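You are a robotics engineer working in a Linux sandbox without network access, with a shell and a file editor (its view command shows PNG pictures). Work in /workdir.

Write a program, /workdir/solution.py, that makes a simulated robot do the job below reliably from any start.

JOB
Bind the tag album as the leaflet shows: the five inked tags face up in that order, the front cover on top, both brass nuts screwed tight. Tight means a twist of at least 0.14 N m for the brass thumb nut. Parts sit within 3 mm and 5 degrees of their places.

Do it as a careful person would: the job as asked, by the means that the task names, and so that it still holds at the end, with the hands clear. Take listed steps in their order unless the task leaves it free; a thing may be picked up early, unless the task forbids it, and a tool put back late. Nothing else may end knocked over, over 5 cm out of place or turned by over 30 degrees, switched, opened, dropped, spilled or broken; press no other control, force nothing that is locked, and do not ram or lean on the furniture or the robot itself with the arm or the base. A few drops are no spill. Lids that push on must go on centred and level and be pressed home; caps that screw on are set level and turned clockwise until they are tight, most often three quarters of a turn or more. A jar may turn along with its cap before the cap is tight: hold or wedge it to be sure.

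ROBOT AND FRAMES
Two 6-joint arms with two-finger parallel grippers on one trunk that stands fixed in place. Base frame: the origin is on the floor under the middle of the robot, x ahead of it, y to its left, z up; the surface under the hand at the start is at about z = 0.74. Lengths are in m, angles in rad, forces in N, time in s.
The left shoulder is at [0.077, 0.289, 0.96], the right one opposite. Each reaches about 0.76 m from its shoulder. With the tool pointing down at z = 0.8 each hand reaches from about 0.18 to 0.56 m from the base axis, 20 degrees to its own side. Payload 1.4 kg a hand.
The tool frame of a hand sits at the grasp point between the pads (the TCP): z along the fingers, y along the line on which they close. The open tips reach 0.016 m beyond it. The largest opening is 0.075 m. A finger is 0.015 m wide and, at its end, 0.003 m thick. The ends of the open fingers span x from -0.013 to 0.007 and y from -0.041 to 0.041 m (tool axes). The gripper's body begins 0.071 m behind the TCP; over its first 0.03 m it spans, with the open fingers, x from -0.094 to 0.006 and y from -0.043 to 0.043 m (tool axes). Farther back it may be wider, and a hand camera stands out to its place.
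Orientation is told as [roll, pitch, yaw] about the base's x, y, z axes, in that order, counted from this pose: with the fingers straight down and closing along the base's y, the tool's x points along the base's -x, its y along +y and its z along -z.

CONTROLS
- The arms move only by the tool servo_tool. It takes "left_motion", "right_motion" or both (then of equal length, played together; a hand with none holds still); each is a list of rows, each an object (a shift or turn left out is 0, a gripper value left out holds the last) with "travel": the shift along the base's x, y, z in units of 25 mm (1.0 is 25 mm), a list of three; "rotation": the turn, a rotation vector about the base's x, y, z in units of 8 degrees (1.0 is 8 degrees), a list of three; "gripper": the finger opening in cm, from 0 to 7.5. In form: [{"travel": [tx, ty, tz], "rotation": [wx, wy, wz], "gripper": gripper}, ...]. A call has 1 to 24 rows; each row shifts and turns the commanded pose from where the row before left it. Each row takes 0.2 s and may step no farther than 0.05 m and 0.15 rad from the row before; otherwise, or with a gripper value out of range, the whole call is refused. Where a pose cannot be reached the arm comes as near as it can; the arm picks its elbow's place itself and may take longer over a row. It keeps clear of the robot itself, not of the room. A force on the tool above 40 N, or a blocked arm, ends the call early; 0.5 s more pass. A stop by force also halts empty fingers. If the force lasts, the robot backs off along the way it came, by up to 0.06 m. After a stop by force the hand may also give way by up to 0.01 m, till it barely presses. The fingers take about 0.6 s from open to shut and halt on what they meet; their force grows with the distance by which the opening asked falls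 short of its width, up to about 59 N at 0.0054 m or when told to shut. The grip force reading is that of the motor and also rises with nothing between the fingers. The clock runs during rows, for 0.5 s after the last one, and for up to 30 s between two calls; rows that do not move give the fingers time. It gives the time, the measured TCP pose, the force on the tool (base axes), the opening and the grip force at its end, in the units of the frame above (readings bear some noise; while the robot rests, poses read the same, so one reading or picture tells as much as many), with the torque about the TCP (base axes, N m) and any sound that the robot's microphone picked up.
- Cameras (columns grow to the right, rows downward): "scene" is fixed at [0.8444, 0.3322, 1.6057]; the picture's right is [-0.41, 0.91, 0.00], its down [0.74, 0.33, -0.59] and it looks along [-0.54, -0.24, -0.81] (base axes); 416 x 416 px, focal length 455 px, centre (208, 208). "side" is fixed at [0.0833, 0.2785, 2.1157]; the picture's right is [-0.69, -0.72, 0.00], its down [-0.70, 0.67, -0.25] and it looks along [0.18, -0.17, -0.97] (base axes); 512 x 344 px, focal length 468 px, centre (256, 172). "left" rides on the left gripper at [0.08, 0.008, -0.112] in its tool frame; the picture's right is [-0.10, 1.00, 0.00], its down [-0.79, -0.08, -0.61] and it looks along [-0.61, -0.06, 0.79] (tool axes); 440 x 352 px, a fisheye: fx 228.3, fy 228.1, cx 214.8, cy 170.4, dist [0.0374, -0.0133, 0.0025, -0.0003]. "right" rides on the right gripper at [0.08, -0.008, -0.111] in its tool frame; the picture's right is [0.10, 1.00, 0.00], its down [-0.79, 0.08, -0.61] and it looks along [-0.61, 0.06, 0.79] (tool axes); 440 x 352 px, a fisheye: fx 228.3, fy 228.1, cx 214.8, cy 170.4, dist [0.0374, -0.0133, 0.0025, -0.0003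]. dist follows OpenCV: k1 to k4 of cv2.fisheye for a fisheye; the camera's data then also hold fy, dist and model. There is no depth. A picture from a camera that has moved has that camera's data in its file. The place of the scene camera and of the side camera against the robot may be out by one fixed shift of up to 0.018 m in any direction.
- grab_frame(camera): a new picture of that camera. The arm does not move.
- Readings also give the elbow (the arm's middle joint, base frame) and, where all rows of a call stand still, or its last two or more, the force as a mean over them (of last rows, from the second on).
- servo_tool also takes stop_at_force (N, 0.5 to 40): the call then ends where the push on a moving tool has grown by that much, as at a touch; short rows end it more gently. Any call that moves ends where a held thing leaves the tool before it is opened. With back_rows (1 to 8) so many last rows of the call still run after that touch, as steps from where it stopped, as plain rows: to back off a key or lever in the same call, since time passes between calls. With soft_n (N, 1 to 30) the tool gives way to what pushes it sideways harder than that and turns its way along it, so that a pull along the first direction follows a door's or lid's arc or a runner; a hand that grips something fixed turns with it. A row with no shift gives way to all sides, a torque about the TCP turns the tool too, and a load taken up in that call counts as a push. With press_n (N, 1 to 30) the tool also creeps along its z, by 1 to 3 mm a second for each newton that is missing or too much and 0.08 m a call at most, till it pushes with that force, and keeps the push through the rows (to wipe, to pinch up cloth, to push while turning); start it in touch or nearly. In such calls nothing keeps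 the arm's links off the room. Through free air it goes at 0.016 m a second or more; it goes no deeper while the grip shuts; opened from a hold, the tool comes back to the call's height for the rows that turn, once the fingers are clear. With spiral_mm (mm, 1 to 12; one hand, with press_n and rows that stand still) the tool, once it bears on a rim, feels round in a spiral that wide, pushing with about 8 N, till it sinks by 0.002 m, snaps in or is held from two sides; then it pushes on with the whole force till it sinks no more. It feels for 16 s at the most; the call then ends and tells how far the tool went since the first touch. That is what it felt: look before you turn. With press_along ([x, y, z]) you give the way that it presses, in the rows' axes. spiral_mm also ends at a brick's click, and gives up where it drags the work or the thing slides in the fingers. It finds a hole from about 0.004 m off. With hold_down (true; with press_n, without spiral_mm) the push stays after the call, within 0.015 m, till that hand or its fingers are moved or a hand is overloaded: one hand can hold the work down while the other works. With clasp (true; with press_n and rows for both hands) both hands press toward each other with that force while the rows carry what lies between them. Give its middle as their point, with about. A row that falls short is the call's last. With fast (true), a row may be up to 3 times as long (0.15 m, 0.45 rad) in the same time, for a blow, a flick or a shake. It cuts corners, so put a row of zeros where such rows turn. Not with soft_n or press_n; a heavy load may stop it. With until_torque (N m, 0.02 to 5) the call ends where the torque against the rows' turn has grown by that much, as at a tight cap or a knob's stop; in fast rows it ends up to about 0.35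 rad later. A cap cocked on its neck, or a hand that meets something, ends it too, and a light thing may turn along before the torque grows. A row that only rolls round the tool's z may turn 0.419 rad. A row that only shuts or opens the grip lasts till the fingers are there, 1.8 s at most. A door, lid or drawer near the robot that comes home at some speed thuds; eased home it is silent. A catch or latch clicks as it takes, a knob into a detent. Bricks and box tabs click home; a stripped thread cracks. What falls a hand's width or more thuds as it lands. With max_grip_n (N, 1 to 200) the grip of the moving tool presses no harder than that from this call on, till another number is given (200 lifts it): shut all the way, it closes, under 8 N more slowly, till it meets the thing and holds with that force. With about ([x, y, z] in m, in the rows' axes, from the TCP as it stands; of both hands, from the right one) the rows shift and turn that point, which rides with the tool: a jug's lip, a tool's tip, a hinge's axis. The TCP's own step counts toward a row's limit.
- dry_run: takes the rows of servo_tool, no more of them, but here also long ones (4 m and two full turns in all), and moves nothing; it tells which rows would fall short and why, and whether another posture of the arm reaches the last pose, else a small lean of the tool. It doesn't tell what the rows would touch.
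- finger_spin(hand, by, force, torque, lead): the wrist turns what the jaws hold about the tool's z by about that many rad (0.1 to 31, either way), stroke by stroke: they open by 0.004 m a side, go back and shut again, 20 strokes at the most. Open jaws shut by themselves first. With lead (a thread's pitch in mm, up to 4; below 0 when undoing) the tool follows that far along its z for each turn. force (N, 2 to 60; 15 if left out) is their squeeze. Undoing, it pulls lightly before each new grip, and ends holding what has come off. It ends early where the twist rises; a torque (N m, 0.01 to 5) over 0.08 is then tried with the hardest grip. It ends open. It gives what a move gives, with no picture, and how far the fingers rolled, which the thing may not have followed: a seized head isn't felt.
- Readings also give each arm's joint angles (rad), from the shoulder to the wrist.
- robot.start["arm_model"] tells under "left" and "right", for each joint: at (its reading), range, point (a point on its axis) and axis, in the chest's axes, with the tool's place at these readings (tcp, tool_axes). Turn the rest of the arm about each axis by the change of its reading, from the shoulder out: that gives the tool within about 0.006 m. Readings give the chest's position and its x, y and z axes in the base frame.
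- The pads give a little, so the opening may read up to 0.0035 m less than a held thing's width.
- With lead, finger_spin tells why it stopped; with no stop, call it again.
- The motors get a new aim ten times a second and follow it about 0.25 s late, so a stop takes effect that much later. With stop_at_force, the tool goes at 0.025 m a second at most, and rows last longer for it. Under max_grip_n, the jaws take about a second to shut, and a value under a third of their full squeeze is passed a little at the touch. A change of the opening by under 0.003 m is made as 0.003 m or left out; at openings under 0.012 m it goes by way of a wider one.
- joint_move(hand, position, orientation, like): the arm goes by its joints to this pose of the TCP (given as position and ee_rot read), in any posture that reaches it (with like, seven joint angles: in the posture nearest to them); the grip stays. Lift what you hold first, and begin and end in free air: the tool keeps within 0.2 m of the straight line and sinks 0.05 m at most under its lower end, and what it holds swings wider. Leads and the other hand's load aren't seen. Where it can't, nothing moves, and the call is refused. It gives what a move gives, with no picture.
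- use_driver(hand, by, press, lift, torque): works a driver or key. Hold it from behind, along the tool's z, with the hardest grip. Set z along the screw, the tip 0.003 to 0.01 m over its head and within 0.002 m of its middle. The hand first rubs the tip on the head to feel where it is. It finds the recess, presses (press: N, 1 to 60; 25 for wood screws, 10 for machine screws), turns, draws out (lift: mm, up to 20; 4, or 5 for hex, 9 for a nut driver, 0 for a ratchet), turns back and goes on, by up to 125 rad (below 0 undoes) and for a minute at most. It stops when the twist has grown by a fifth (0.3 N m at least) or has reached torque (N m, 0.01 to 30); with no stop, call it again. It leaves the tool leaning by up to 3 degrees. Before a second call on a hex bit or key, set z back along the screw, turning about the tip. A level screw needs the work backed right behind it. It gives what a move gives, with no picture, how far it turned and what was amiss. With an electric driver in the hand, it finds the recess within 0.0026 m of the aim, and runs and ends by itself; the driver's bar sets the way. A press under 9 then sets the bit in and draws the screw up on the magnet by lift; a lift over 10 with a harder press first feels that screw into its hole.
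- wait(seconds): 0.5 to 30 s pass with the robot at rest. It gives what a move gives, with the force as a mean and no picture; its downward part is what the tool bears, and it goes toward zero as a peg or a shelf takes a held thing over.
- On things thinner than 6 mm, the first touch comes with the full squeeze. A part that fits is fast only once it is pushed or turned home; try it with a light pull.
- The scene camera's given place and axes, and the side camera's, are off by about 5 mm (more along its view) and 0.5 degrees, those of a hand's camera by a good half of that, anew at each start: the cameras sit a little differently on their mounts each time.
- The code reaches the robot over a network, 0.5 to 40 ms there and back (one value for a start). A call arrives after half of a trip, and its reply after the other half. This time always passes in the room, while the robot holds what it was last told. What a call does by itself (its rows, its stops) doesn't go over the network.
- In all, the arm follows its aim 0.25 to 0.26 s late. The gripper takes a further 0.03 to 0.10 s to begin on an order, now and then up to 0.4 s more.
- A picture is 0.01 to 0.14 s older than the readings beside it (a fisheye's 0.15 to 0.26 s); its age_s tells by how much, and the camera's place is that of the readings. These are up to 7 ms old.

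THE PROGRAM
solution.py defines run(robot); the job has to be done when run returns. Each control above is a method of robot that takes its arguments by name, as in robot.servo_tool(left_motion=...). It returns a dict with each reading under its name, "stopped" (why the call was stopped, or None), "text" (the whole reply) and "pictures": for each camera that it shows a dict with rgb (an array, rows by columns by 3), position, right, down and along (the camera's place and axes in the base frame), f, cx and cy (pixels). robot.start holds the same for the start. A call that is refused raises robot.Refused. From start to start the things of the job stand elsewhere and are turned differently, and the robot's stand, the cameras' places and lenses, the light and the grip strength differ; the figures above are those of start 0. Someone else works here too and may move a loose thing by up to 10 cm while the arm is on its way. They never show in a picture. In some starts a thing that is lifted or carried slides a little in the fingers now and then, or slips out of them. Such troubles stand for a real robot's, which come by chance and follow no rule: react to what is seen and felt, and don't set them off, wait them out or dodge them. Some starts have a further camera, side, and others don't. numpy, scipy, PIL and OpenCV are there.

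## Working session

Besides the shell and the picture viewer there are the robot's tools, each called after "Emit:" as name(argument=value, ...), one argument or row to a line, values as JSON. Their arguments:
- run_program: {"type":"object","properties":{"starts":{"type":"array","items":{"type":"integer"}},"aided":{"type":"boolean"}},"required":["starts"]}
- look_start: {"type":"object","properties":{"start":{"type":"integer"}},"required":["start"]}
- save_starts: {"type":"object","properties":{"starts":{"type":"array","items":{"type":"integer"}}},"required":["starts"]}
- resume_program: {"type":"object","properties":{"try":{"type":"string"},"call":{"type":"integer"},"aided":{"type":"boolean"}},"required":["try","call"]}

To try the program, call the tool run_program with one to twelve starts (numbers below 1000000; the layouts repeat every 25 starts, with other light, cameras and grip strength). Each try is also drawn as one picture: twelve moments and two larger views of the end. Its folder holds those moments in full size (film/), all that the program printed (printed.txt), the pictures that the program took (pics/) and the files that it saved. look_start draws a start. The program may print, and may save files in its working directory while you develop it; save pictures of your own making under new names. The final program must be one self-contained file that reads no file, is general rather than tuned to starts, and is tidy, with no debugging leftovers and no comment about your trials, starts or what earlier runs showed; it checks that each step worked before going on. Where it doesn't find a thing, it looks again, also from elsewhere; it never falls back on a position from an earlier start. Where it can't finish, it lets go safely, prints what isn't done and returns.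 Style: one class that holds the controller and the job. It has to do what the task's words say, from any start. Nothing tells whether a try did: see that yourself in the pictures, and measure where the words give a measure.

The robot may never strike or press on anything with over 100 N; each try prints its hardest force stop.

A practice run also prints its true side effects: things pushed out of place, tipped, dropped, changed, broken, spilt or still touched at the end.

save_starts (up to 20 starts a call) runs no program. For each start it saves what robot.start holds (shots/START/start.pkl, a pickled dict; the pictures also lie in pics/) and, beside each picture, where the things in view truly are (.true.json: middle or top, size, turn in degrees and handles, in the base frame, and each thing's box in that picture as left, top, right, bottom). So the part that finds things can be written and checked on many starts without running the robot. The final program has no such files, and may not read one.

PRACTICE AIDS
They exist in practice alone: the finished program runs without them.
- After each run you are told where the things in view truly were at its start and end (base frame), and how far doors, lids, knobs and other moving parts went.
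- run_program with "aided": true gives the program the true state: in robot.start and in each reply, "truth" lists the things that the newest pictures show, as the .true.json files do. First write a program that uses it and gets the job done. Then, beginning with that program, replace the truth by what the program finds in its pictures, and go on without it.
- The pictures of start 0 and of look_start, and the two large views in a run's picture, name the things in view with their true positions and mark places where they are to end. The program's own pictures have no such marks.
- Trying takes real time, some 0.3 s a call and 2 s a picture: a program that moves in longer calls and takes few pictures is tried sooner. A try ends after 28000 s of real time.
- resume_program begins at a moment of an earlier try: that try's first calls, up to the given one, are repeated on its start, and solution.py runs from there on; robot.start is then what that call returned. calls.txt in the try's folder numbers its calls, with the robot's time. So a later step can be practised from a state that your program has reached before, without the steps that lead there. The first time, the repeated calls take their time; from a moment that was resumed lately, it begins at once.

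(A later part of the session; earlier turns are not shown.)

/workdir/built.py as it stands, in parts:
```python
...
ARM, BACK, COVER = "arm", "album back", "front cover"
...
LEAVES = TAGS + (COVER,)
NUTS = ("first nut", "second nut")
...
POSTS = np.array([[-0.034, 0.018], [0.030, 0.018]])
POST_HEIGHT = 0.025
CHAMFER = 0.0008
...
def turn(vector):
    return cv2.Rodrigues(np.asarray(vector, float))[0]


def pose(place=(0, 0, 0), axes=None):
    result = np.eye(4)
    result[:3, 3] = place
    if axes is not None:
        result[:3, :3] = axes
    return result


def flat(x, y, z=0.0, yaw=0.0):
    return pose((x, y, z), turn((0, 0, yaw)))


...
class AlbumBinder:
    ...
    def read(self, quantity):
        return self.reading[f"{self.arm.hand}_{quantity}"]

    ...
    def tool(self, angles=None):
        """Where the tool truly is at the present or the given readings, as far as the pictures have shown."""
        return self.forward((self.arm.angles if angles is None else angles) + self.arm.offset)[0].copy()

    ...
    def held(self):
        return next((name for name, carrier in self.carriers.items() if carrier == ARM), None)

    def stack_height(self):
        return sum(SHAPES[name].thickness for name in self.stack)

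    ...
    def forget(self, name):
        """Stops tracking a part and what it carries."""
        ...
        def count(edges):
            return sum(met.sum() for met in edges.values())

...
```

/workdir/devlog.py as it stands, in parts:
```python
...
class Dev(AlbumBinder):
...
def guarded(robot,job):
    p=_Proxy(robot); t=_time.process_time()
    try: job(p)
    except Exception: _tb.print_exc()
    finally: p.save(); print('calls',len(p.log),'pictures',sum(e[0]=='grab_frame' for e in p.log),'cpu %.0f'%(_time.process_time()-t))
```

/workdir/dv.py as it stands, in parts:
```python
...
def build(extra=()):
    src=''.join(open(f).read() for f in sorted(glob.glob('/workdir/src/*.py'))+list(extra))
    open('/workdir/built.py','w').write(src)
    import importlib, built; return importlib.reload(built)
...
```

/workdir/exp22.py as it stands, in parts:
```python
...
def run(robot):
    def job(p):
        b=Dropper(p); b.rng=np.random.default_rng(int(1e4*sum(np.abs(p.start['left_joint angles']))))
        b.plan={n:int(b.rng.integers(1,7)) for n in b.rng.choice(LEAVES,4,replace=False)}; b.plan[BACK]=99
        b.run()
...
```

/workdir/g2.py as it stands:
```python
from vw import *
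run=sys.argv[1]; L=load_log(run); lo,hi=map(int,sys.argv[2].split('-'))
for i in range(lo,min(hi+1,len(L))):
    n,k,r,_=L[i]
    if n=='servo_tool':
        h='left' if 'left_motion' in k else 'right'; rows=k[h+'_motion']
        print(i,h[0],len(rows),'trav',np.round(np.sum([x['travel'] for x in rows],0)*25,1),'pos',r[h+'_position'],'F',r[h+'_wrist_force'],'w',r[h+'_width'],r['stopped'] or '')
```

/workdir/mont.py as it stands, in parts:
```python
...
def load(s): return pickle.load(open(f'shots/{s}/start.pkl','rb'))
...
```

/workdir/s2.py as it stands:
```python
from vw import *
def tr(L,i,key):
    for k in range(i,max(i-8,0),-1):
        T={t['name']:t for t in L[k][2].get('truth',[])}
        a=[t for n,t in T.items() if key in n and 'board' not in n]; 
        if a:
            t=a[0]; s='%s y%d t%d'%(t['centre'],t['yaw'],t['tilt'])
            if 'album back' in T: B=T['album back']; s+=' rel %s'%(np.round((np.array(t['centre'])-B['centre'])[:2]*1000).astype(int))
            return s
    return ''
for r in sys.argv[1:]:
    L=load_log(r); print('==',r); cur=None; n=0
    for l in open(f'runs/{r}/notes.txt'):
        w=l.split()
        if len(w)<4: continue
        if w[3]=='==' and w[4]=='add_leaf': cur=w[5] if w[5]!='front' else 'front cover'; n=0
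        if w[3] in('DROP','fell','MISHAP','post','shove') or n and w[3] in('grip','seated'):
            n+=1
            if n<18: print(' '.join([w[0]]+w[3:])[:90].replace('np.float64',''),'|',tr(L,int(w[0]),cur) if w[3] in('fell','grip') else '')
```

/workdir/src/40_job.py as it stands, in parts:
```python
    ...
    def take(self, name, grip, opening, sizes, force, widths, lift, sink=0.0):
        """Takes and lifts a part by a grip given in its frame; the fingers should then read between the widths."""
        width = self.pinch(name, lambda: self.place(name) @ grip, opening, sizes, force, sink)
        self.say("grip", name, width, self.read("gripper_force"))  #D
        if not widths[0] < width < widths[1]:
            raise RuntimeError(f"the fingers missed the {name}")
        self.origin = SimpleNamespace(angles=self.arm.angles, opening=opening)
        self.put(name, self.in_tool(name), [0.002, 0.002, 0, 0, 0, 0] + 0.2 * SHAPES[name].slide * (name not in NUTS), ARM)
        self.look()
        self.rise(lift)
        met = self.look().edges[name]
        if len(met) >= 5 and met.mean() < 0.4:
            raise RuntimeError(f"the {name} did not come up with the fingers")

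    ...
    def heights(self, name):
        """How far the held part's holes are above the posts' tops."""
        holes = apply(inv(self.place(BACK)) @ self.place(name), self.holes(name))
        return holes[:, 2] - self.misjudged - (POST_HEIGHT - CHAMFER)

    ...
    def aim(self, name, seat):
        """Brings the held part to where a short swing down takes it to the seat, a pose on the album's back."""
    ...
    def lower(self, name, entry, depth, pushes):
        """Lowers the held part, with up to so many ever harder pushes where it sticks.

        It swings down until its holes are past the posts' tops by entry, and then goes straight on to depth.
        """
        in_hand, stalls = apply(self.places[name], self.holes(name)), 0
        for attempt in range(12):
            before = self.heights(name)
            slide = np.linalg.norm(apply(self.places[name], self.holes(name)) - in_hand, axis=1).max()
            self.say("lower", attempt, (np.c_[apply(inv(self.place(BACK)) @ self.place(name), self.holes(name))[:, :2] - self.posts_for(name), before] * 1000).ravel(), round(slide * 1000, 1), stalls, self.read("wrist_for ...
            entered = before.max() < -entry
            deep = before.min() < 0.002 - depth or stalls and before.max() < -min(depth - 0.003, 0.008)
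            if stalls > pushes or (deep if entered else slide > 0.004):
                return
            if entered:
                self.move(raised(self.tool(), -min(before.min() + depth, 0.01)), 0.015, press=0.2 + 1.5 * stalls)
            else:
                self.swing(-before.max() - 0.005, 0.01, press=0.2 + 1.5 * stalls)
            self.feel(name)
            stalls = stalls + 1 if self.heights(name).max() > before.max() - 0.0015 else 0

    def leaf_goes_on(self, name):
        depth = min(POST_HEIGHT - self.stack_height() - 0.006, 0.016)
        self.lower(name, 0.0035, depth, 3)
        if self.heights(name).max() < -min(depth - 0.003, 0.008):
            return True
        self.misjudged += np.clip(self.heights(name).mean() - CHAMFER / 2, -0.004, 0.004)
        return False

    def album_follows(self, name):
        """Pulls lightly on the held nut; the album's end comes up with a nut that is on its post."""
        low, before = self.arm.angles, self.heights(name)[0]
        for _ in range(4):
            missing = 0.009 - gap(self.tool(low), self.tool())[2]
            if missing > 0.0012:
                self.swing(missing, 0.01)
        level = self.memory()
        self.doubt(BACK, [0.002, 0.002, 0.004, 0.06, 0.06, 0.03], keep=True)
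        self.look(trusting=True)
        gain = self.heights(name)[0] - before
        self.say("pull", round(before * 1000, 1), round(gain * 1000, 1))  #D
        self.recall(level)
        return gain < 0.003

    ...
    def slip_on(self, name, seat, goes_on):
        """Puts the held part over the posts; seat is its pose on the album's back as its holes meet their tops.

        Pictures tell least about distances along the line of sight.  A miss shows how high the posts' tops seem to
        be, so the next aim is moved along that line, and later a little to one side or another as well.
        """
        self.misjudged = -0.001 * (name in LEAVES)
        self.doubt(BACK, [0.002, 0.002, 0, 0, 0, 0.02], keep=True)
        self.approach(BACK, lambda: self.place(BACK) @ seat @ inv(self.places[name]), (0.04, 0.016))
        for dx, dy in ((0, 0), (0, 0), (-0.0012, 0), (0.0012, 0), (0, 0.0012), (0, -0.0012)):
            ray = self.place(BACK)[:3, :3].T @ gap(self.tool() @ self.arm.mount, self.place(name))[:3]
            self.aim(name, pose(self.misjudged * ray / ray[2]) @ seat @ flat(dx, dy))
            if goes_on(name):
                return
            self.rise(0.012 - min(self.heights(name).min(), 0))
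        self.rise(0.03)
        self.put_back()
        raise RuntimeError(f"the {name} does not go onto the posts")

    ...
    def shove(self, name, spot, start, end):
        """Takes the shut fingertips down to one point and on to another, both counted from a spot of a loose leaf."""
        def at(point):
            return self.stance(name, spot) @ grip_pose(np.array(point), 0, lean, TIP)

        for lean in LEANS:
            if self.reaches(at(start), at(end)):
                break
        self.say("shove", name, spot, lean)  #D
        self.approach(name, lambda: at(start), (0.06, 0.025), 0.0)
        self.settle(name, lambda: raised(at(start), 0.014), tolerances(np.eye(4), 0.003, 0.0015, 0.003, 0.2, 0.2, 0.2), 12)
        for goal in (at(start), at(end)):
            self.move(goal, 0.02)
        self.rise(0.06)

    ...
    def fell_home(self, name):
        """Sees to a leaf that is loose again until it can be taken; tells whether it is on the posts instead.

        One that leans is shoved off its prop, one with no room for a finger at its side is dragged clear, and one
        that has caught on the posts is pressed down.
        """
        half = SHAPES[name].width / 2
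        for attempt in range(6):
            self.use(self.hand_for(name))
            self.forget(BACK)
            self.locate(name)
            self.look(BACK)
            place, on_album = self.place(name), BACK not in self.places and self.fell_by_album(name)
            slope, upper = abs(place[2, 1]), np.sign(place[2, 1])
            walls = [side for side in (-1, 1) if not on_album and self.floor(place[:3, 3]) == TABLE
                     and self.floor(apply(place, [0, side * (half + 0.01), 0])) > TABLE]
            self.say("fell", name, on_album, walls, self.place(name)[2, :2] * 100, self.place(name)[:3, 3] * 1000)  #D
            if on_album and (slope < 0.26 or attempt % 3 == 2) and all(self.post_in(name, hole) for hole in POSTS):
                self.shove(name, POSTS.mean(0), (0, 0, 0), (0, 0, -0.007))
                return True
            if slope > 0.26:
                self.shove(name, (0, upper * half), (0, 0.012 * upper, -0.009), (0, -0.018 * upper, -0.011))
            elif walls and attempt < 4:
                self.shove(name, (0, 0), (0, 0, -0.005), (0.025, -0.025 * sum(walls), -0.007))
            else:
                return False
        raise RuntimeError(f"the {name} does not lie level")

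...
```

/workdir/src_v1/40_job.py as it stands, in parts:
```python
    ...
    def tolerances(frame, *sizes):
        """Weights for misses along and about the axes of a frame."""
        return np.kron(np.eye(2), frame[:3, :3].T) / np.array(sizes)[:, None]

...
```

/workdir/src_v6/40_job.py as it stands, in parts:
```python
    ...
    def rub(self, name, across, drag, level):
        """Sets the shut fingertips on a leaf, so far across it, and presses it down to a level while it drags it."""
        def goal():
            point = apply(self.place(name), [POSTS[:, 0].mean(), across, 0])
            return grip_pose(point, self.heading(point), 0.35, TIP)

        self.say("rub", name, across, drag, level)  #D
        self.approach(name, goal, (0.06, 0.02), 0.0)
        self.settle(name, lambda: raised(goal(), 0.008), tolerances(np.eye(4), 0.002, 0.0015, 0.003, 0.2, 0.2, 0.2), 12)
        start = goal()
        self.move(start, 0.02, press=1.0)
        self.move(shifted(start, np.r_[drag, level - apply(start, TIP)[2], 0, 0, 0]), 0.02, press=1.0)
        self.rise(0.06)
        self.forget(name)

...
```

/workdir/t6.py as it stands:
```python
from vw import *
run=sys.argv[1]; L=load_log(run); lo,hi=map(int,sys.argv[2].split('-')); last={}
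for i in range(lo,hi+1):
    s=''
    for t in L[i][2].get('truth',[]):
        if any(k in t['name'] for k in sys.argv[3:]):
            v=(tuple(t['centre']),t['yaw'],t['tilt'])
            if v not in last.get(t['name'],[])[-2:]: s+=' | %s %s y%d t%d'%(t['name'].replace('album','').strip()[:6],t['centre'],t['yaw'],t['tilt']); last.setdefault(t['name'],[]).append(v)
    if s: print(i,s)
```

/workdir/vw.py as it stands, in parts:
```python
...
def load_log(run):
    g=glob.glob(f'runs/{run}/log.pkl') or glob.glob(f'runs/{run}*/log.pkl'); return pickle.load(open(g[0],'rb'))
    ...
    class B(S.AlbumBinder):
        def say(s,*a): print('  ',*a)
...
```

```bash
cd /workdir && export OMP_NUM_THREADS=1 && cat > s3.py <<'E'
from vw import *
import re
for d in sorted(sum((glob.glob(f'runs/{r}_start*') for r in sys.argv[1:]),[])):
    N=open(d+'/notes.txt').read().split('\n'); L=None; g=None; shallow=False; low=None
    for l in N:
        w=l.split()
        if len(w)<5: continue
        if w[3]=='leaf': shallow=float(w[-1])<0; lean=w[-2]
        if w[3]=='grip' and shallow and 'album' not in l: g=int(w[0]); nm=w[4]; gf=w[-1]; low=None
        if w[3]=='lower': low=l
        if g and w[3] in('MISHAP','seated'):
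            L=L or load_log(d[5:]); i=int(w[0])
            T=[t for k in range(g,g-4,-1) for t in L[k][2].get('truth',[]) if nm in t['name']][:1]
            ti=[(k-g,t['tilt'],t['centre'][2]) for k in range(g,i) for t in L[k][2].get('truth',[]) if nm in t['name']]
            if w[3]=='MISHAP': print(d[5:],g,nm,'F',gf,'lean',lean,'t',T[0]['tilt'],T[0]['centre'][2],'+%d'%(i-g),'lower' if low else '',' '.join(w[4:])[:28],[x[1] for x in ti][:9])
            else: print('   ok',nm,T[0]['tilt'],end=';')
            g=None
E
python s3.py 038 039 | cut -c1-250; grep -v "settle\| try \|signs\|refit" runs/039_start22/notes.txt | head -12 | cut -c1-120;  python s2.py 039_start46 | cut -c1-140 | tail -8;  python s2.py 039_start22 | cut -c1-140 | grep -A12 "DROP orange"
```

```text
038_start11 201 green F 14.6 lean 0.35 t 10 0.746 +11  the right arm stopped early  [10, 10, 11, 11, 11, 18, 18, 3, 3]
   ok pink 0;   ok green 0;038_start13 409 orange F 6.8 lean 0.35 t 7 0.744 +0  the fingers missed the orang []
038_start13 563 orange F 0.0 lean 0.35 t 6 0.744 +0  the fingers missed the orang []
   ok yellow 0;   ok orange 0;038_start16 529 front F 13.9 lean 0.35 t 6 0.746 +0  the fingers missed the front []
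   ok front 0;   ok green 0;   ok yellow 15;   ok front 0;   ok green 0;   ok green 0;   ok orange 1;   ok pink 0;   ok green 1;   ok yellow 0;039_start16 349 orange F 12.9 lean 0.35 t 0 0.754 +40 lower the right arm stopped early  [0, 0, 1, 1, 0, 14
039_start16 434 orange F 14.2 lean 0.35 t 0 0.754 +74 lower the right arm stopped early  [0, 0, 1, 1, 1, 13, 13, 7, 7]
   ok orange 1;   ok front 0;   ok blue 0;   ok green 0;   ok orange 0;   ok pink 0;039_start33 190 yellow F 16.6 lean 0.35 t 1 0.752 +7  the right arm stopped early  [1, 1, 1, 1, 1, 13, 13]
   ok yellow 0;   ok orange 0;039_start33 445 pink F 14.8 lean 0.35 t 0 0.756 +26 lower the right arm stopped early  [0, 0, 1, 1, 1, 13, 13, 7, 7]
039_start33 512 pink F 14.2 lean 0.35 t 2 0.757 +50 lower the right arm stopped early  [2, 2, 1, 1, 1, 14, 14, 1, 1]
039_start33 605 pink F 15.7 lean 0.35 t 0 0.756 +74 lower the hand does not come to re [0, 0, 1, 1, 1, 15, 15, 1, 1]
   ok pink 0;039_start46 106 blue F 16.1 lean 0.35 t 1 0.748 +71 lower the left arm stopped early ( [1, 1, 2, 2, 2, 13, 13, 7, 7]
039_start46 220 blue F 15.9 lean 0.35 t 0 0.747 +5  the left arm stopped early ( [0, 0, 1, 1, 1]
039_start46 243 blue F 14.4 lean 0.15 t 0 0.741 +12  the right arm stopped early  [0, 0, 0, 0, 1, 1, 0, 0, 1]
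039_start9 175 green F 15.0 lean 0.35 t 0 0.75 +7  the left arm stopped early ( [0, 0, 0, 0, 0, 12, 12]
   ok green 0;   ok yellow 0;   ok orange 1;
0 0s r == use left
1 3s l == survey right
8 16s r lost first nut 9 24
14 27s r calibrate [ 1.5 -1.   4. ] 0.11
14 27s r == survey left
27 50s l calibrate [-2.   1.2  1.9] 0.08
27 50s l == add_leaf blue tag
30 58s r shift 1 0.3 -1.2000000000000002 [0. 0.]
41 71s r grip album back 0.0032 56.9
48 88s r MISHAP a pose is out of the right arm's reach
61 125s l shift 1 0.6 1.2 [0. 0.]
72 140s l grip album back 0.0035 57.6
203 post [-0. 0.] 0.1 -1.6 0.0 [1.2, 0.2, -0.6] | 
220 grip blue tag 0.0532 15.9 | [0.38, 0.024, 0.747] y-90 t0 rel [  6 -11]
225 MISHAP the left arm stopped early (stopped in row 12 (left hand): the held thing left  | 
232 fell blue tag False [] [0.2 1. ] [299.1 -61.3 744.3] | [0.289, -0.063, 0.741] y-129 t0 rel [ -84 -100]
243 grip blue tag 0.0532 14.4 | [0.288, -0.064, 0.741] y-130 t0 rel [ -85 -101]
255 MISHAP the right arm stopped early (stopped in row 4 (right hand): the held thing left | 
263 fell blue tag False [] [-0.3 60.1] [383. 53. 764.2] | [0.375, 0.042, 0.763] y-91 t37 rel [2 5]
263 shove blue tag (0, 0.027) 0.35 | 
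366 DROP orange tag [375.2 102.1 813.8] | 
368 MISHAP dropped orange tag | 
374 fell orange tag False [1] [-1.9 0.7] [362.7 99.5 752.6] | [0.383, 0.103, 0.741] y-89 t0 rel [  5 113]
374 shove orange tag (0, 0) 0.35 | 
387 fell orange tag False [1] [-3.5 -0.9] [360.8 102.1 756.1] | [0.384, 0.102, 0.741] y-89 t0 rel [  6 112]
387 shove orange tag (0, 0) 0.35 | 
402 fell orange tag False [1] [-5.4 -1.9] [358.8 102.6 758.8] | [0.385, 0.102, 0.741] y-89 t0 rel [  7 112]
402 shove orange tag (0, 0) 0.35 | 
417 fell orange tag False [1] [-7.6 -9.2] [358.5 104.7 757. ] | [0.385, 0.102, 0.741] y-89 t0 rel [  7 112]
417 shove orange tag (0, 0) 0.35 | 
428 fell orange tag False [1] [-2.1 -0.4] [362.4 103. 744.3] | [0.386, 0.101, 0.741] y-89 t0 rel [  8 111]
460 MISHAP the hand does not come to rest at the orange tag | 
466 fell orange tag False [1] [-5.1 -1.1] [359.5 98. 753.4] | [0.386, 0.101, 0.741] y-89 t0 rel [  8 111]
```

```bash
cd /workdir && export OMP_NUM_THREADS=1 && python g2.py 039_start22 379-385 | cut -c1-120; grep -v "settle\| try \|signs\|refit" runs/039_start33/notes.txt | awk '$1>=512 && $1<=565' | cut -c1-130; python t6.py 039_start33 528-562 back pink orange | cut -c1-150 | head -20;  grep -v "settle\| try \|signs\|refit" runs/039_start46/notes.txt | awk '$1>=106 && $1<=180' | cut -c1-130 | head -24
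```

```text
380 l 7 trav [ 1.5 -0.3 -9.2] pos [0.385, 0.1129, 0.7591] F [-0.2, -0.6, -0.3] w 0.0 
382 l 9 trav [  0.4  -0.1 -14.2] pos [0.3851, 0.1138, 0.7526] F [-1.8, -1.3, 7.9] w 0.0 
383 l 17 trav [ 23.6 -22.4  -5.9] pos [0.398, 0.1019, 0.7539] F [-1.9, 2.1, 9.4] w 0.0 
384 l 11 trav [-10.7  11.   74.3] pos [0.398, 0.1034, 0.8147] F [-0.1, 0.1, 0.3] w 0.0 
385 l 11 trav [-25.1  11.3  24.3] pos [0.3729, 0.1136, 0.8402] F [-0.4, -0.4, -0.5] w 0.0742 
512 700s r grip pink tag 0.0532 14.2
538 726s r lower 0 [2.7 2.5 6.1 2.7 2.3 8.1] 0.0 0 [0.3, 1.2, -0.5]
540 728s r lower 1 [ 0.3  0.1 -5.9  0.1  0.  -0.2] 2.8 0 [-1.9, -1.4, 1.6]
542 730s r lower 2 [ -1.   -2.3 -11.2  -1.2  -2.3  -6. ] 3.1 0 [-0.9, -2.9, 1.7]
553 741s r lower 0 [8.  2.4 5.9 7.9 2.1 4.8] 0.0 0 [0.1, -0.2, -0.5]
555 743s r lower 1 [7.9 2.  3.9 7.9 1.6 2.5] 0.3 0 [-2.3, -1.7, 6.3]
557 745s r lower 2 [8.2 2.1 3.4 8.1 1.5 1.9] 0.5 1 [-2.3, -1.9, 6.8]
559 747s r lower 3 [8.3 2.2 3.4 8.3 1.5 1.8] 0.5 2 [-1.9, -2.6, 8.1]
561 749s r lower 4 [8.3 2.2 3.2 8.3 1.6 1.5] 0.3 3 [-2.3, -0.3, 9.7]
562 ! servo_tool stopped in row 7 (right hand): the held thing left the tool; the commanded pose is now the measured one []
562 752s r MISHAP the right arm stopped early (stopped in row 7 (right hand): the held thing left the tool; the commanded pose is 
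528  | back [0.362, -0.035, 0.755] y-95 t0 | orange [0.362, -0.036, 0.754] y-95 t0 | pink   [0.365, -0.033, 0.779] y-95 t2
531  | pink   [0.365, -0.033, 0.778] y-95 t1
533  | pink   [0.365, -0.034, 0.778] y-95 t1
539  | back [0.362, -0.036, 0.755] y-95 t0 | pink   [0.362, -0.036, 0.767] y-95 t5
541  | back [0.36, -0.038, 0.755] y-95 t0 | orange [0.359, -0.039, 0.754] y-95 t0 | pink   [0.359, -0.039, 0.761] y-95 t4
543  | orange [0.359, -0.039, 0.754] y-96 t0 | pink   [0.359, -0.039, 0.779] y-95 t4
544  | pink   [0.367, -0.035, 0.772] y-95 t1
546  | pink   [0.368, -0.036, 0.772] y-95 t0
548  | pink   [0.367, -0.038, 0.772] y-95 t0
550  | pink   [0.367, -0.037, 0.773] y-96 t0
554  | pink   [0.367, -0.037, 0.772] y-96 t0
556  | orange [0.36, -0.039, 0.754] y-96 t0
558  | back [0.36, -0.038, 0.755] y-96 t0
560  | orange [0.36, -0.038, 0.754] y-96 t0
562  | pink   [0.366, -0.04, 0.767] y-96 t24
106 160s l grip blue tag 0.0532 16.1
134 186s l lower 0 [ 2.5 -0.9  4.2  2.5 -0.9  4.1] 0.0 0 [1.1, -0.1, -0.4]
136 188s l lower 1 [ 0.1  1.3 -1.9  0.1  1.1 -2.5] 0.2 0 [-1.6, 1.5, 2.2]
138 190s l lower 2 [-0.1  1.4 -3.  -0.1  1.3 -2.6] 0.8 1 [-2.5, 1.9, 3.1]
140 191s l lower 3 [-0.4  1.3 -2.6 -0.4  1.2 -2. ] 0.9 2 [-2.7, 2.4, 4.6]
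142 193s l lower 4 [-0.2  1.4 -2.9 -0.2  1.2 -2.4] 1.0 3 [-3.0, 2.6, 7.9]
144 194s l lower 5 [ 0.   1.5 -3.3  0.   1.2 -2.7] 1.4 4 [-2.3, 2.8, 8.3]
155 204s l lower 0 [ 7.4 -2.7  6.2  7.4 -2.2  6.7] 0.0 0 [-0.7, 0.5, 0.3]
157 206s l lower 1 [ 5.7 -0.9  0.3  5.7 -0.3  0.6] 0.3 0 [-3.0, 3.0, 5.0]
159 208s l lower 2 [ 5.6 -1.   0.5  5.6 -0.3  0.7] 0.3 1 [-2.3, 1.6, 5.5]
161 210s l lower 3 [ 5.8 -0.9  0.3  5.8 -0.3  0.4] 0.3 2 [-1.8, 2.3, 6.8]
163 212s l lower 4 [ 5.9 -0.9 -0.   5.9 -0.2  0. ] 0.4 3 [-2.9, 1.9, 7.4]
165 213s l lower 5 [ 5.9 -0.9  0.1  5.9 -0.2  0.2] 1.3 4 [-1.8, 1.2, 7.9]
172 221s l lower 0 [ 6.1 -2.1  5.2  6.1 -2.5  5.3] 0.0 0 [-0.4, 0.3, -0.6]
174 223s l lower 1 [ 6.1 -2.1  5.1  6.1 -2.5  4.9] 0.2 1 [-2.8, 2.8, 7.0]
176 224s l lower 2 [ 6.1 -2.1  5.2  6.1 -2.6  5.2] 0.4 2 [-2.3, 1.9, 7.8]
177 ! servo_tool stopped in row 7 (left hand): the held thing left the tool; the commanded pose is now the measured one []
177 226s l MISHAP the left arm stopped early (stopped in row 7 (left hand): the held thing left the tool; the commanded pose is no
```

```bash
cd /workdir && export OMP_NUM_THREADS=1 && python t6.py 039_start46 100-176 back blue | cut -c1-150 | tail -22; cat l3.py | head -40; python vw.py 039_start46 134,138,144,157 -s 2 -b 120,30,330,220 -c 4
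```

```text
119  | blue   [0.377, 0.029, 0.776] y-90 t0
121  | blue   [0.375, 0.03, 0.778] y-90 t1
123  | blue   [0.374, 0.028, 0.78] y-91 t1
125  | blue   [0.375, 0.028, 0.78] y-91 t1
127  | blue   [0.375, 0.029, 0.782] y-90 t1
131  | blue   [0.374, 0.03, 0.778] y-90 t1
133  | blue   [0.374, 0.03, 0.779] y-90 t1
135  | blue   [0.372, 0.032, 0.772] y-90 t1
137  | blue   [0.371, 0.032, 0.772] y-90 t0
141  | back [0.374, 0.031, 0.755] y-90 t0
143  | blue   [0.371, 0.032, 0.771] y-90 t1
145  | blue   [0.372, 0.032, 0.782] y-90 t1
146  | blue   [0.378, 0.029, 0.775] y-90 t0
148  | blue   [0.379, 0.029, 0.775] y-90 t0
152  | blue   [0.379, 0.029, 0.776] y-90 t0
154  | blue   [0.38, 0.028, 0.778] y-90 t0
156  | blue   [0.378, 0.03, 0.772] y-90 t0
164  | blue   [0.378, 0.03, 0.771] y-90 t2
166  | blue   [0.378, 0.03, 0.781] y-90 t2
167  | blue   [0.38, 0.028, 0.777] y-90 t1
169  | blue   [0.38, 0.029, 0.772] y-90 t0
171  | blue   [0.38, 0.029, 0.772] y-91 t0
import glob,sys,re,collections,numpy as np
C=collections.Counter()
for f in sorted(sum([glob.glob(f'runs/{r}_*/notes.txt') for r in sys.argv[1:]],[])):
    cur=None; seq=[]
    for l in open(f):
        w=l.split()
        if len(w)<4: continue
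        if w[3]=='==': cur=w[5] if w[4]=='add_leaf' else None; seq=[]
        if w[3]=='lower' and cur:
            if w[4]=='0': seq=[]
            h=np.array(re.search(r'\[(.*?)\]',l).group(1).split(),float).reshape(2,3)[:,2].mean()
            seq.append((round(h,1),int(l.split(']')[1].split()[1])))
        if w[3]=='seated' and seq:
            m=max(s for h,s in seq); C[m]+=1
            if m>=3: print(f.split('/')[1],cur,[float(h) for h,s in seq])
print(C)
```

View /workdir/v/a.png

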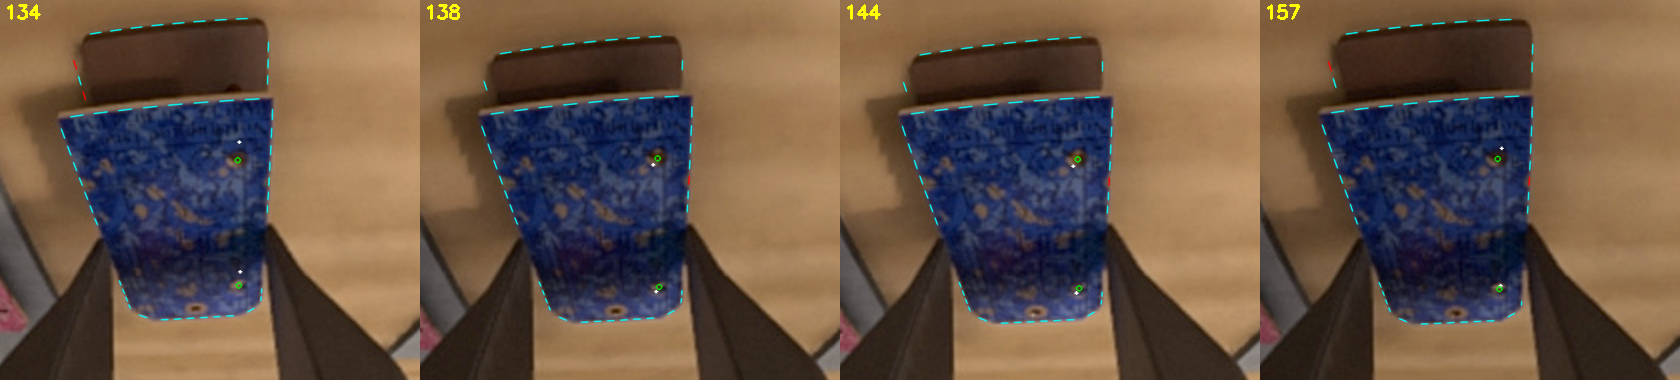

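```bash
cd /workdir && export OMP_NUM_THREADS=1 && cat l4.py; ls runs | sed 's/_.*//' | uniq -c | tail -14 | tr '\n' ' '
```

```text
from vw import *
import re,collections
S=build(); np.set_printoptions(precision=2,suppress=True,linewidth=200)
D=collections.defaultdict(list)
for f in sorted(sum([glob.glob(f'runs/{r}_*/notes.txt') for r in sys.argv[1:]],[])):
    L=load_log(f.split('/')[1]); cur=None
    for l in open(f):
        w=l.split()
        if len(w)<5: continue
        if w[3]=='==': cur=w[5] if w[4]=='add_leaf' else None; done=False
        if w[3]=='lower' and w[4]=='0' and cur and not done:
            i=int(w[0]); done=True; T={t['name']:t for t in L[i][2].get('truth',[])}
            t=[t for n,t in T.items() if cur in n]; B=None
            for k in range(i,i-30,-1):
                B=B or {t['name']:t for t in L[k][2].get('truth',[])}.get('album back')
            if not t or not B: continue
            st=L[i][3]['state']; name=[n for n,c in st['carriers'].items() if c=='arm'][0]; th=S.SHAPES[name].thickness
            a=L[i][3]['arms'][L[i][3]['hand']]
            e=np.array(re.search(r'\[(.*?)\]',l).group(1).split(),float).reshape(2,3).mean(0)
            b,v,m=restore(S,L,i); c=S.apply(S.inv(b.place(S.BACK))@b.place(name),[0,0,-th/2])*1000
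            d=(np.array(t[0]['centre'])-[*B['centre'][:2],0.7458])*1000; d=S.turn((0,0,-np.radians(B['yaw']+90)))@d
            D[cur,w[2]].append(c-d)
for k in sorted(D): a=np.array(D[k]); print(k,len(a),np.median(a,0),a.mean(0),a.std(0))
pickle.dump(dict(D),open('l4.pkl','wb'))
     12 026       1 027      12 028      12 029      10 030       8 031       1 032       1 033       1 034       1 035      10 036       8 037       6 038       6 039 
```

```bash
cd /workdir && export OMP_NUM_THREADS=1 && python l4.py 026 028 029 036 037 038 039 | cut -c1-120; python - <<'E'
import pickle,numpy as np
np.set_printoptions(precision=2,suppress=True)
D=pickle.load(open('l4.pkl','rb'))
A=np.vstack([v for v in D.values()]); print(len(A),A.mean(0),A.std(0)); print(np.corrcoef(A.T))
print('x on z',np.polyfit(A[:,2],A[:,0],1),'resid',np.std(A[:,0]-np.polyval(np.polyfit(A[:,2],A[:,0],1),A[:,2])))
for lo,hi in((-9,-3),(-3,-2),(-2,-1),(-1,0),(0,1),(1,2),(2,9)):
    m=(A[:,2]>=lo)&(A[:,2]<hi); print(lo,hi,m.sum(),A[m].mean(0) if m.any() else '',A[m].std(0) if m.any() else '')
E
```

```text
('blue', 'l') 56 [ 0.12 -0.15 -0.4 ] [ 0.18 -0.1  -0.51] [0.45 0.41 0.8 ]
('blue', 'r') 3 [ 0.2   0.21 -1.15] [ 0.47  0.43 -2.31] [1.19 0.37 2.06]
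('front', 'l') 2 [ 0.08  1.26 -0.9 ] [ 0.08  1.26 -0.9 ] [0.84 0.57 0.6 ]
('front', 'r') 47 [ 0.59  0.02 -0.67] [ 0.53 -0.05 -0.65] [0.57 0.49 0.6 ]
('green', 'l') 48 [ 0.52  0.   -1.74] [ 0.61  0.03 -1.76] [0.54 0.54 0.56]
('green', 'r') 7 [ 0.52  0.06 -1.73] [ 0.58  1.53 -2.05] [0.35 4.2  0.77]
('orange', 'l') 48 [ 0.26  0.33 -1.19] [ 0.26  0.6  -1.2 ] [0.63 2.85 0.56]
('orange', 'r') 10 [ 0.78  0.45 -1.66] [ 1.16  2.15 -2.36] [1.46 5.2  2.31]
('pink', 'l') 1 [-0.26  0.59 -0.65] [-0.26  0.59 -0.65] [0. 0. 0.]
('pink', 'r') 52 [ 0.03 -0.35 -0.82] [ 0.05 -0.25 -0.82] [0.53 0.53 0.55]
('yellow', 'l') 56 [ 0.12  0.28 -1.  ] [ 0.1   0.72 -0.92] [0.68 2.48 0.9 ]
('yellow', 'r') 4 [-0.22  0.19 -0.36] [-1.96  4.84 -0.35] [3.34 8.11 0.63]
334 [ 0.28  0.32 -1.03] [0.8  2.2  0.95]
[[ 1.   -0.22 -0.46]
 [-0.22  1.   -0.25]
 [-0.46 -0.25  1.  ]]
x on z [-0.39 -0.12] resid 0.7135082677319319
-9 -3 7 [ 0.99 -0.27 -3.92] [0.55 0.74 0.71]
-3 -2 24 [ 0.95  0.91 -2.33] [1.02 3.99 0.21]
-2 -1 128 [ 0.32  0.46 -1.38] [0.87 2.33 0.26]
-1 0 157 [ 0.17  0.04 -0.54] [0.53 1.14 0.26]
0 1 14 [-0.2  -0.07  0.3 ] [0.62 0.49 0.23]
1 2 1 [-1.05  0.8   1.04] [0. 0. 0.]
2 9 2 [-1.75  1.47  2.8 ] [0.04 0.82 0.31]
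```

```bash
cd /workdir && export OMP_NUM_THREADS=1 && cat > l5.py <<'E'
from vw import *
import re
np.set_printoptions(precision=1,suppress=True,linewidth=200)
S=build()
for grp in sys.argv[1:]:
    A=[]; n=0; miss=0
    for f in sorted(sum([glob.glob(f'runs/{r}_*/notes.txt') for r in grp.split(',')],[])):
        L=load_log(f.split('/')[1]); cur=None
        for l in open(f):
            w=l.split()
            if len(w)<5: continue
            if w[3]=='==': cur=w[5] if w[4]=='add_leaf' else None; k0=0
            if w[3]=='MISHAP': cur=None
            if w[3]=='lower' and cur and w[4]=='0':
                k0+=1; miss+=k0==2
            if w[3]=='lower' and w[4]=='1' and cur and k0==1:
                i=int(w[0]); n+=1; t=[t for t in L[i][2].get('truth',[]) if cur in t['name']]; B=None
                for k in range(i,i-30,-1): B=B or {t['name']:t for t in L[k][2].get('truth',[])}.get('album back')
                if not t or not B: continue
                th=.0048 if cur=='front' else .0024
                d=(np.array(t[0]['centre'])-[*B['centre'][:2],0.7708+th/2])*1000; d=S.turn((0,0,-np.radians(B['yaw']+90)))@d
                e=np.array(re.search(r'\[(.*?)\]',l).group(1).split(),float).reshape(2,3).mean(0)
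                if d[2]>-1.2: A.append([*d,*e,w[2]=='l'])
    A=np.array(A); print(grp,'n',n,'stalled on top',len(A),'second tries',miss)
    for h in(1,0): a=A[A[:,6]==h]; print('  ','lr'[1-h],len(a),'true',a[:,:3].mean(0),a[:,:3].std(0),'est',a[:,3:6].mean(0),a[:,3:6].std(0))
E
python l5.py 026,028,029 036,037,038,039
```

```text
026,028,029 n 207 stalled on top 100 second tries 6
   l 78 true [-0.8  0.5 -0.8] [0.8 0.7 0.4] est [-0.6  0.6 -1.2] [0.4 0.4 0.7]
   r 22 true [-0.8 -0.3 -1.1] [0.4 0.6 0.1] est [-0.2 -0.6 -1.4] [0.2 0.3 0.4]
036,037,038,039 n 59 stalled on top 29 second tries 4
   l 20 true [ 0.9 -0.9 -0.8] [1.1 4.4 0.4] est [ 1.1  0.1 -0.2] [0.4 0.5 1. ]
   r 9 true [ 1.2  0.2 -0.6] [0.9 0.6 0.5] est [1.4 0.  0.3] [0.7 0.3 0.7]
```

```bash
cd /workdir && python - <<'E'
p='src/40_job.py'; s=open(p).read()
def rep(a,b):
    global s
    assert s.count(a)==1,(s.count(a),a); s=s.replace(a,b)
def between(a,b,new):
    global s
    i=s.index(a); j=s.index(b,i); s=s[:i]+new+s[j:]
rep('''        """Lowers the held part, with up to so many ever harder pushes where it sticks.
''','''        """Lowers the held part, with up to so many ever harder pushes where it sticks; tells whether it got deep.
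''')
rep('''            if stalls > pushes or (deep if entered else slide > 0.004):
                return
''','''            if entered and deep:
                return True
            if stalls > pushes or slide > 0.004 and not entered:
                break
''')
rep('''before.max() - 0.0015 else 0

''','''before.max() - 0.0015 else 0
        return False

''')
between('    def leaf_goes_on','    def album_follows','''    def leaf_goes_on(self, name):
        if self.lower(name, 0.0035, min(POST_HEIGHT - self.stack_height() - 0.006, 0.016), 3 if self.origin.firm else 1):
            return True
        self.misjudged += np.clip(self.heights(name).max() - CHAMFER, -0.004, 0.004)
        return False

''')
rep("SimpleNamespace(angles=self.arm.angles, opening=opening)","SimpleNamespace(angles=self.arm.angles, opening=opening, firm=not sink)")
rep('''            self.aim(name, pose(self.misjudged * ray / ray[2]) @ seat @ flat(dx, dy))
''','''            ray[:2] *= 0.5 if name in LEAVES else 1.0
            self.aim(name, pose(self.misjudged * ray / ray[2]) @ seat @ flat(dx, dy))
''')
rep("self.shove(name, (0, 0), (0, 0, -0.005), (0.025, -0.025 * sum(walls), -0.007))","self.shove(name, POSTS[0], (0, 0.002 * walls[0], -0.004), (0, -0.035 * walls[0], -0.005))")
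rep("tolerances(np.eye(4), 0.003, 0.0015, 0.003, 0.2, 0.2, 0.2)","tolerances(np.eye(4), 0.002, 0.0015, 0.003, 0.2, 0.2, 0.2)")
rep("is dragged clear, and one\n        that has","is dragged clear by a hole,\n        and one that has")
open(p,'w').write(s)
E
cat > exp23.py <<'E'

class Dropper(Dev):
    plan=None
    def take(s,name,*a):
        s.count=None
        Dev.take(s,name,*a)
        if name in s.plan: s.count=s.plan.pop(name)
    def drop(s):
        n=s.held(); s.say('DROP',n,s.tool()[:3,3]*1000)
        Dev.send(s,[s.arm.command]*3,min(.075,s.read('width')+.008)); Dev.send(s,[s.arm.command]*3,0.0)
        s.forget(n); raise RuntimeError('dropped '+n)
    def send(s,commands,grip=None,**o):
        if s.held() and getattr(s,'count',None) is not None and grip is None:
            s.count-=1
            if s.count<0:
                s.count=None; k=max(1,int(len(commands)*s.rng.uniform(.2,1)))
                Dev.send(s,commands[:k]); s.drop()
        Dev.send(s,commands,grip,**o)
    def release(s,o):
        s.count=None; Dev.release(s,o)
    def steps(s):
        yield s.use,'left'
        for h in('right','left'): yield s.survey,h
        for n in LEAVES: yield s.add_leaf,n
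        for n in NUTS: yield s.add_nut,n
def run(robot):
    def job(p):
        b=Dropper(p); b.rng=np.random.default_rng(int(1e4*sum(np.abs(p.start['left_joint angles']))))
        b.plan={n:int(b.rng.integers(1,7)) for n in b.rng.choice(LEAVES,4,replace=False)}; b.plan[BACK]=99
        if abs(p.start['left_joint angles'][0]-K22)>1e-6: b.plan={}
        b.plan.update({n:int(b.rng.integers(1,7)) for n in NUTS})
        b.run()
    guarded(robot,job)
E
export OMP_NUM_THREADS=1; python - <<'E'
from vw import *
L=load_log('039_start22'); k=L[0][2]['left_joint angles'][0]
s=open('exp23.py').read().replace('K22',repr(float(k))); open('exp23.py','w').write(s); print(k)
E
python mk.py exp23.py && python -c "import solution"
```

```text
0.543
```

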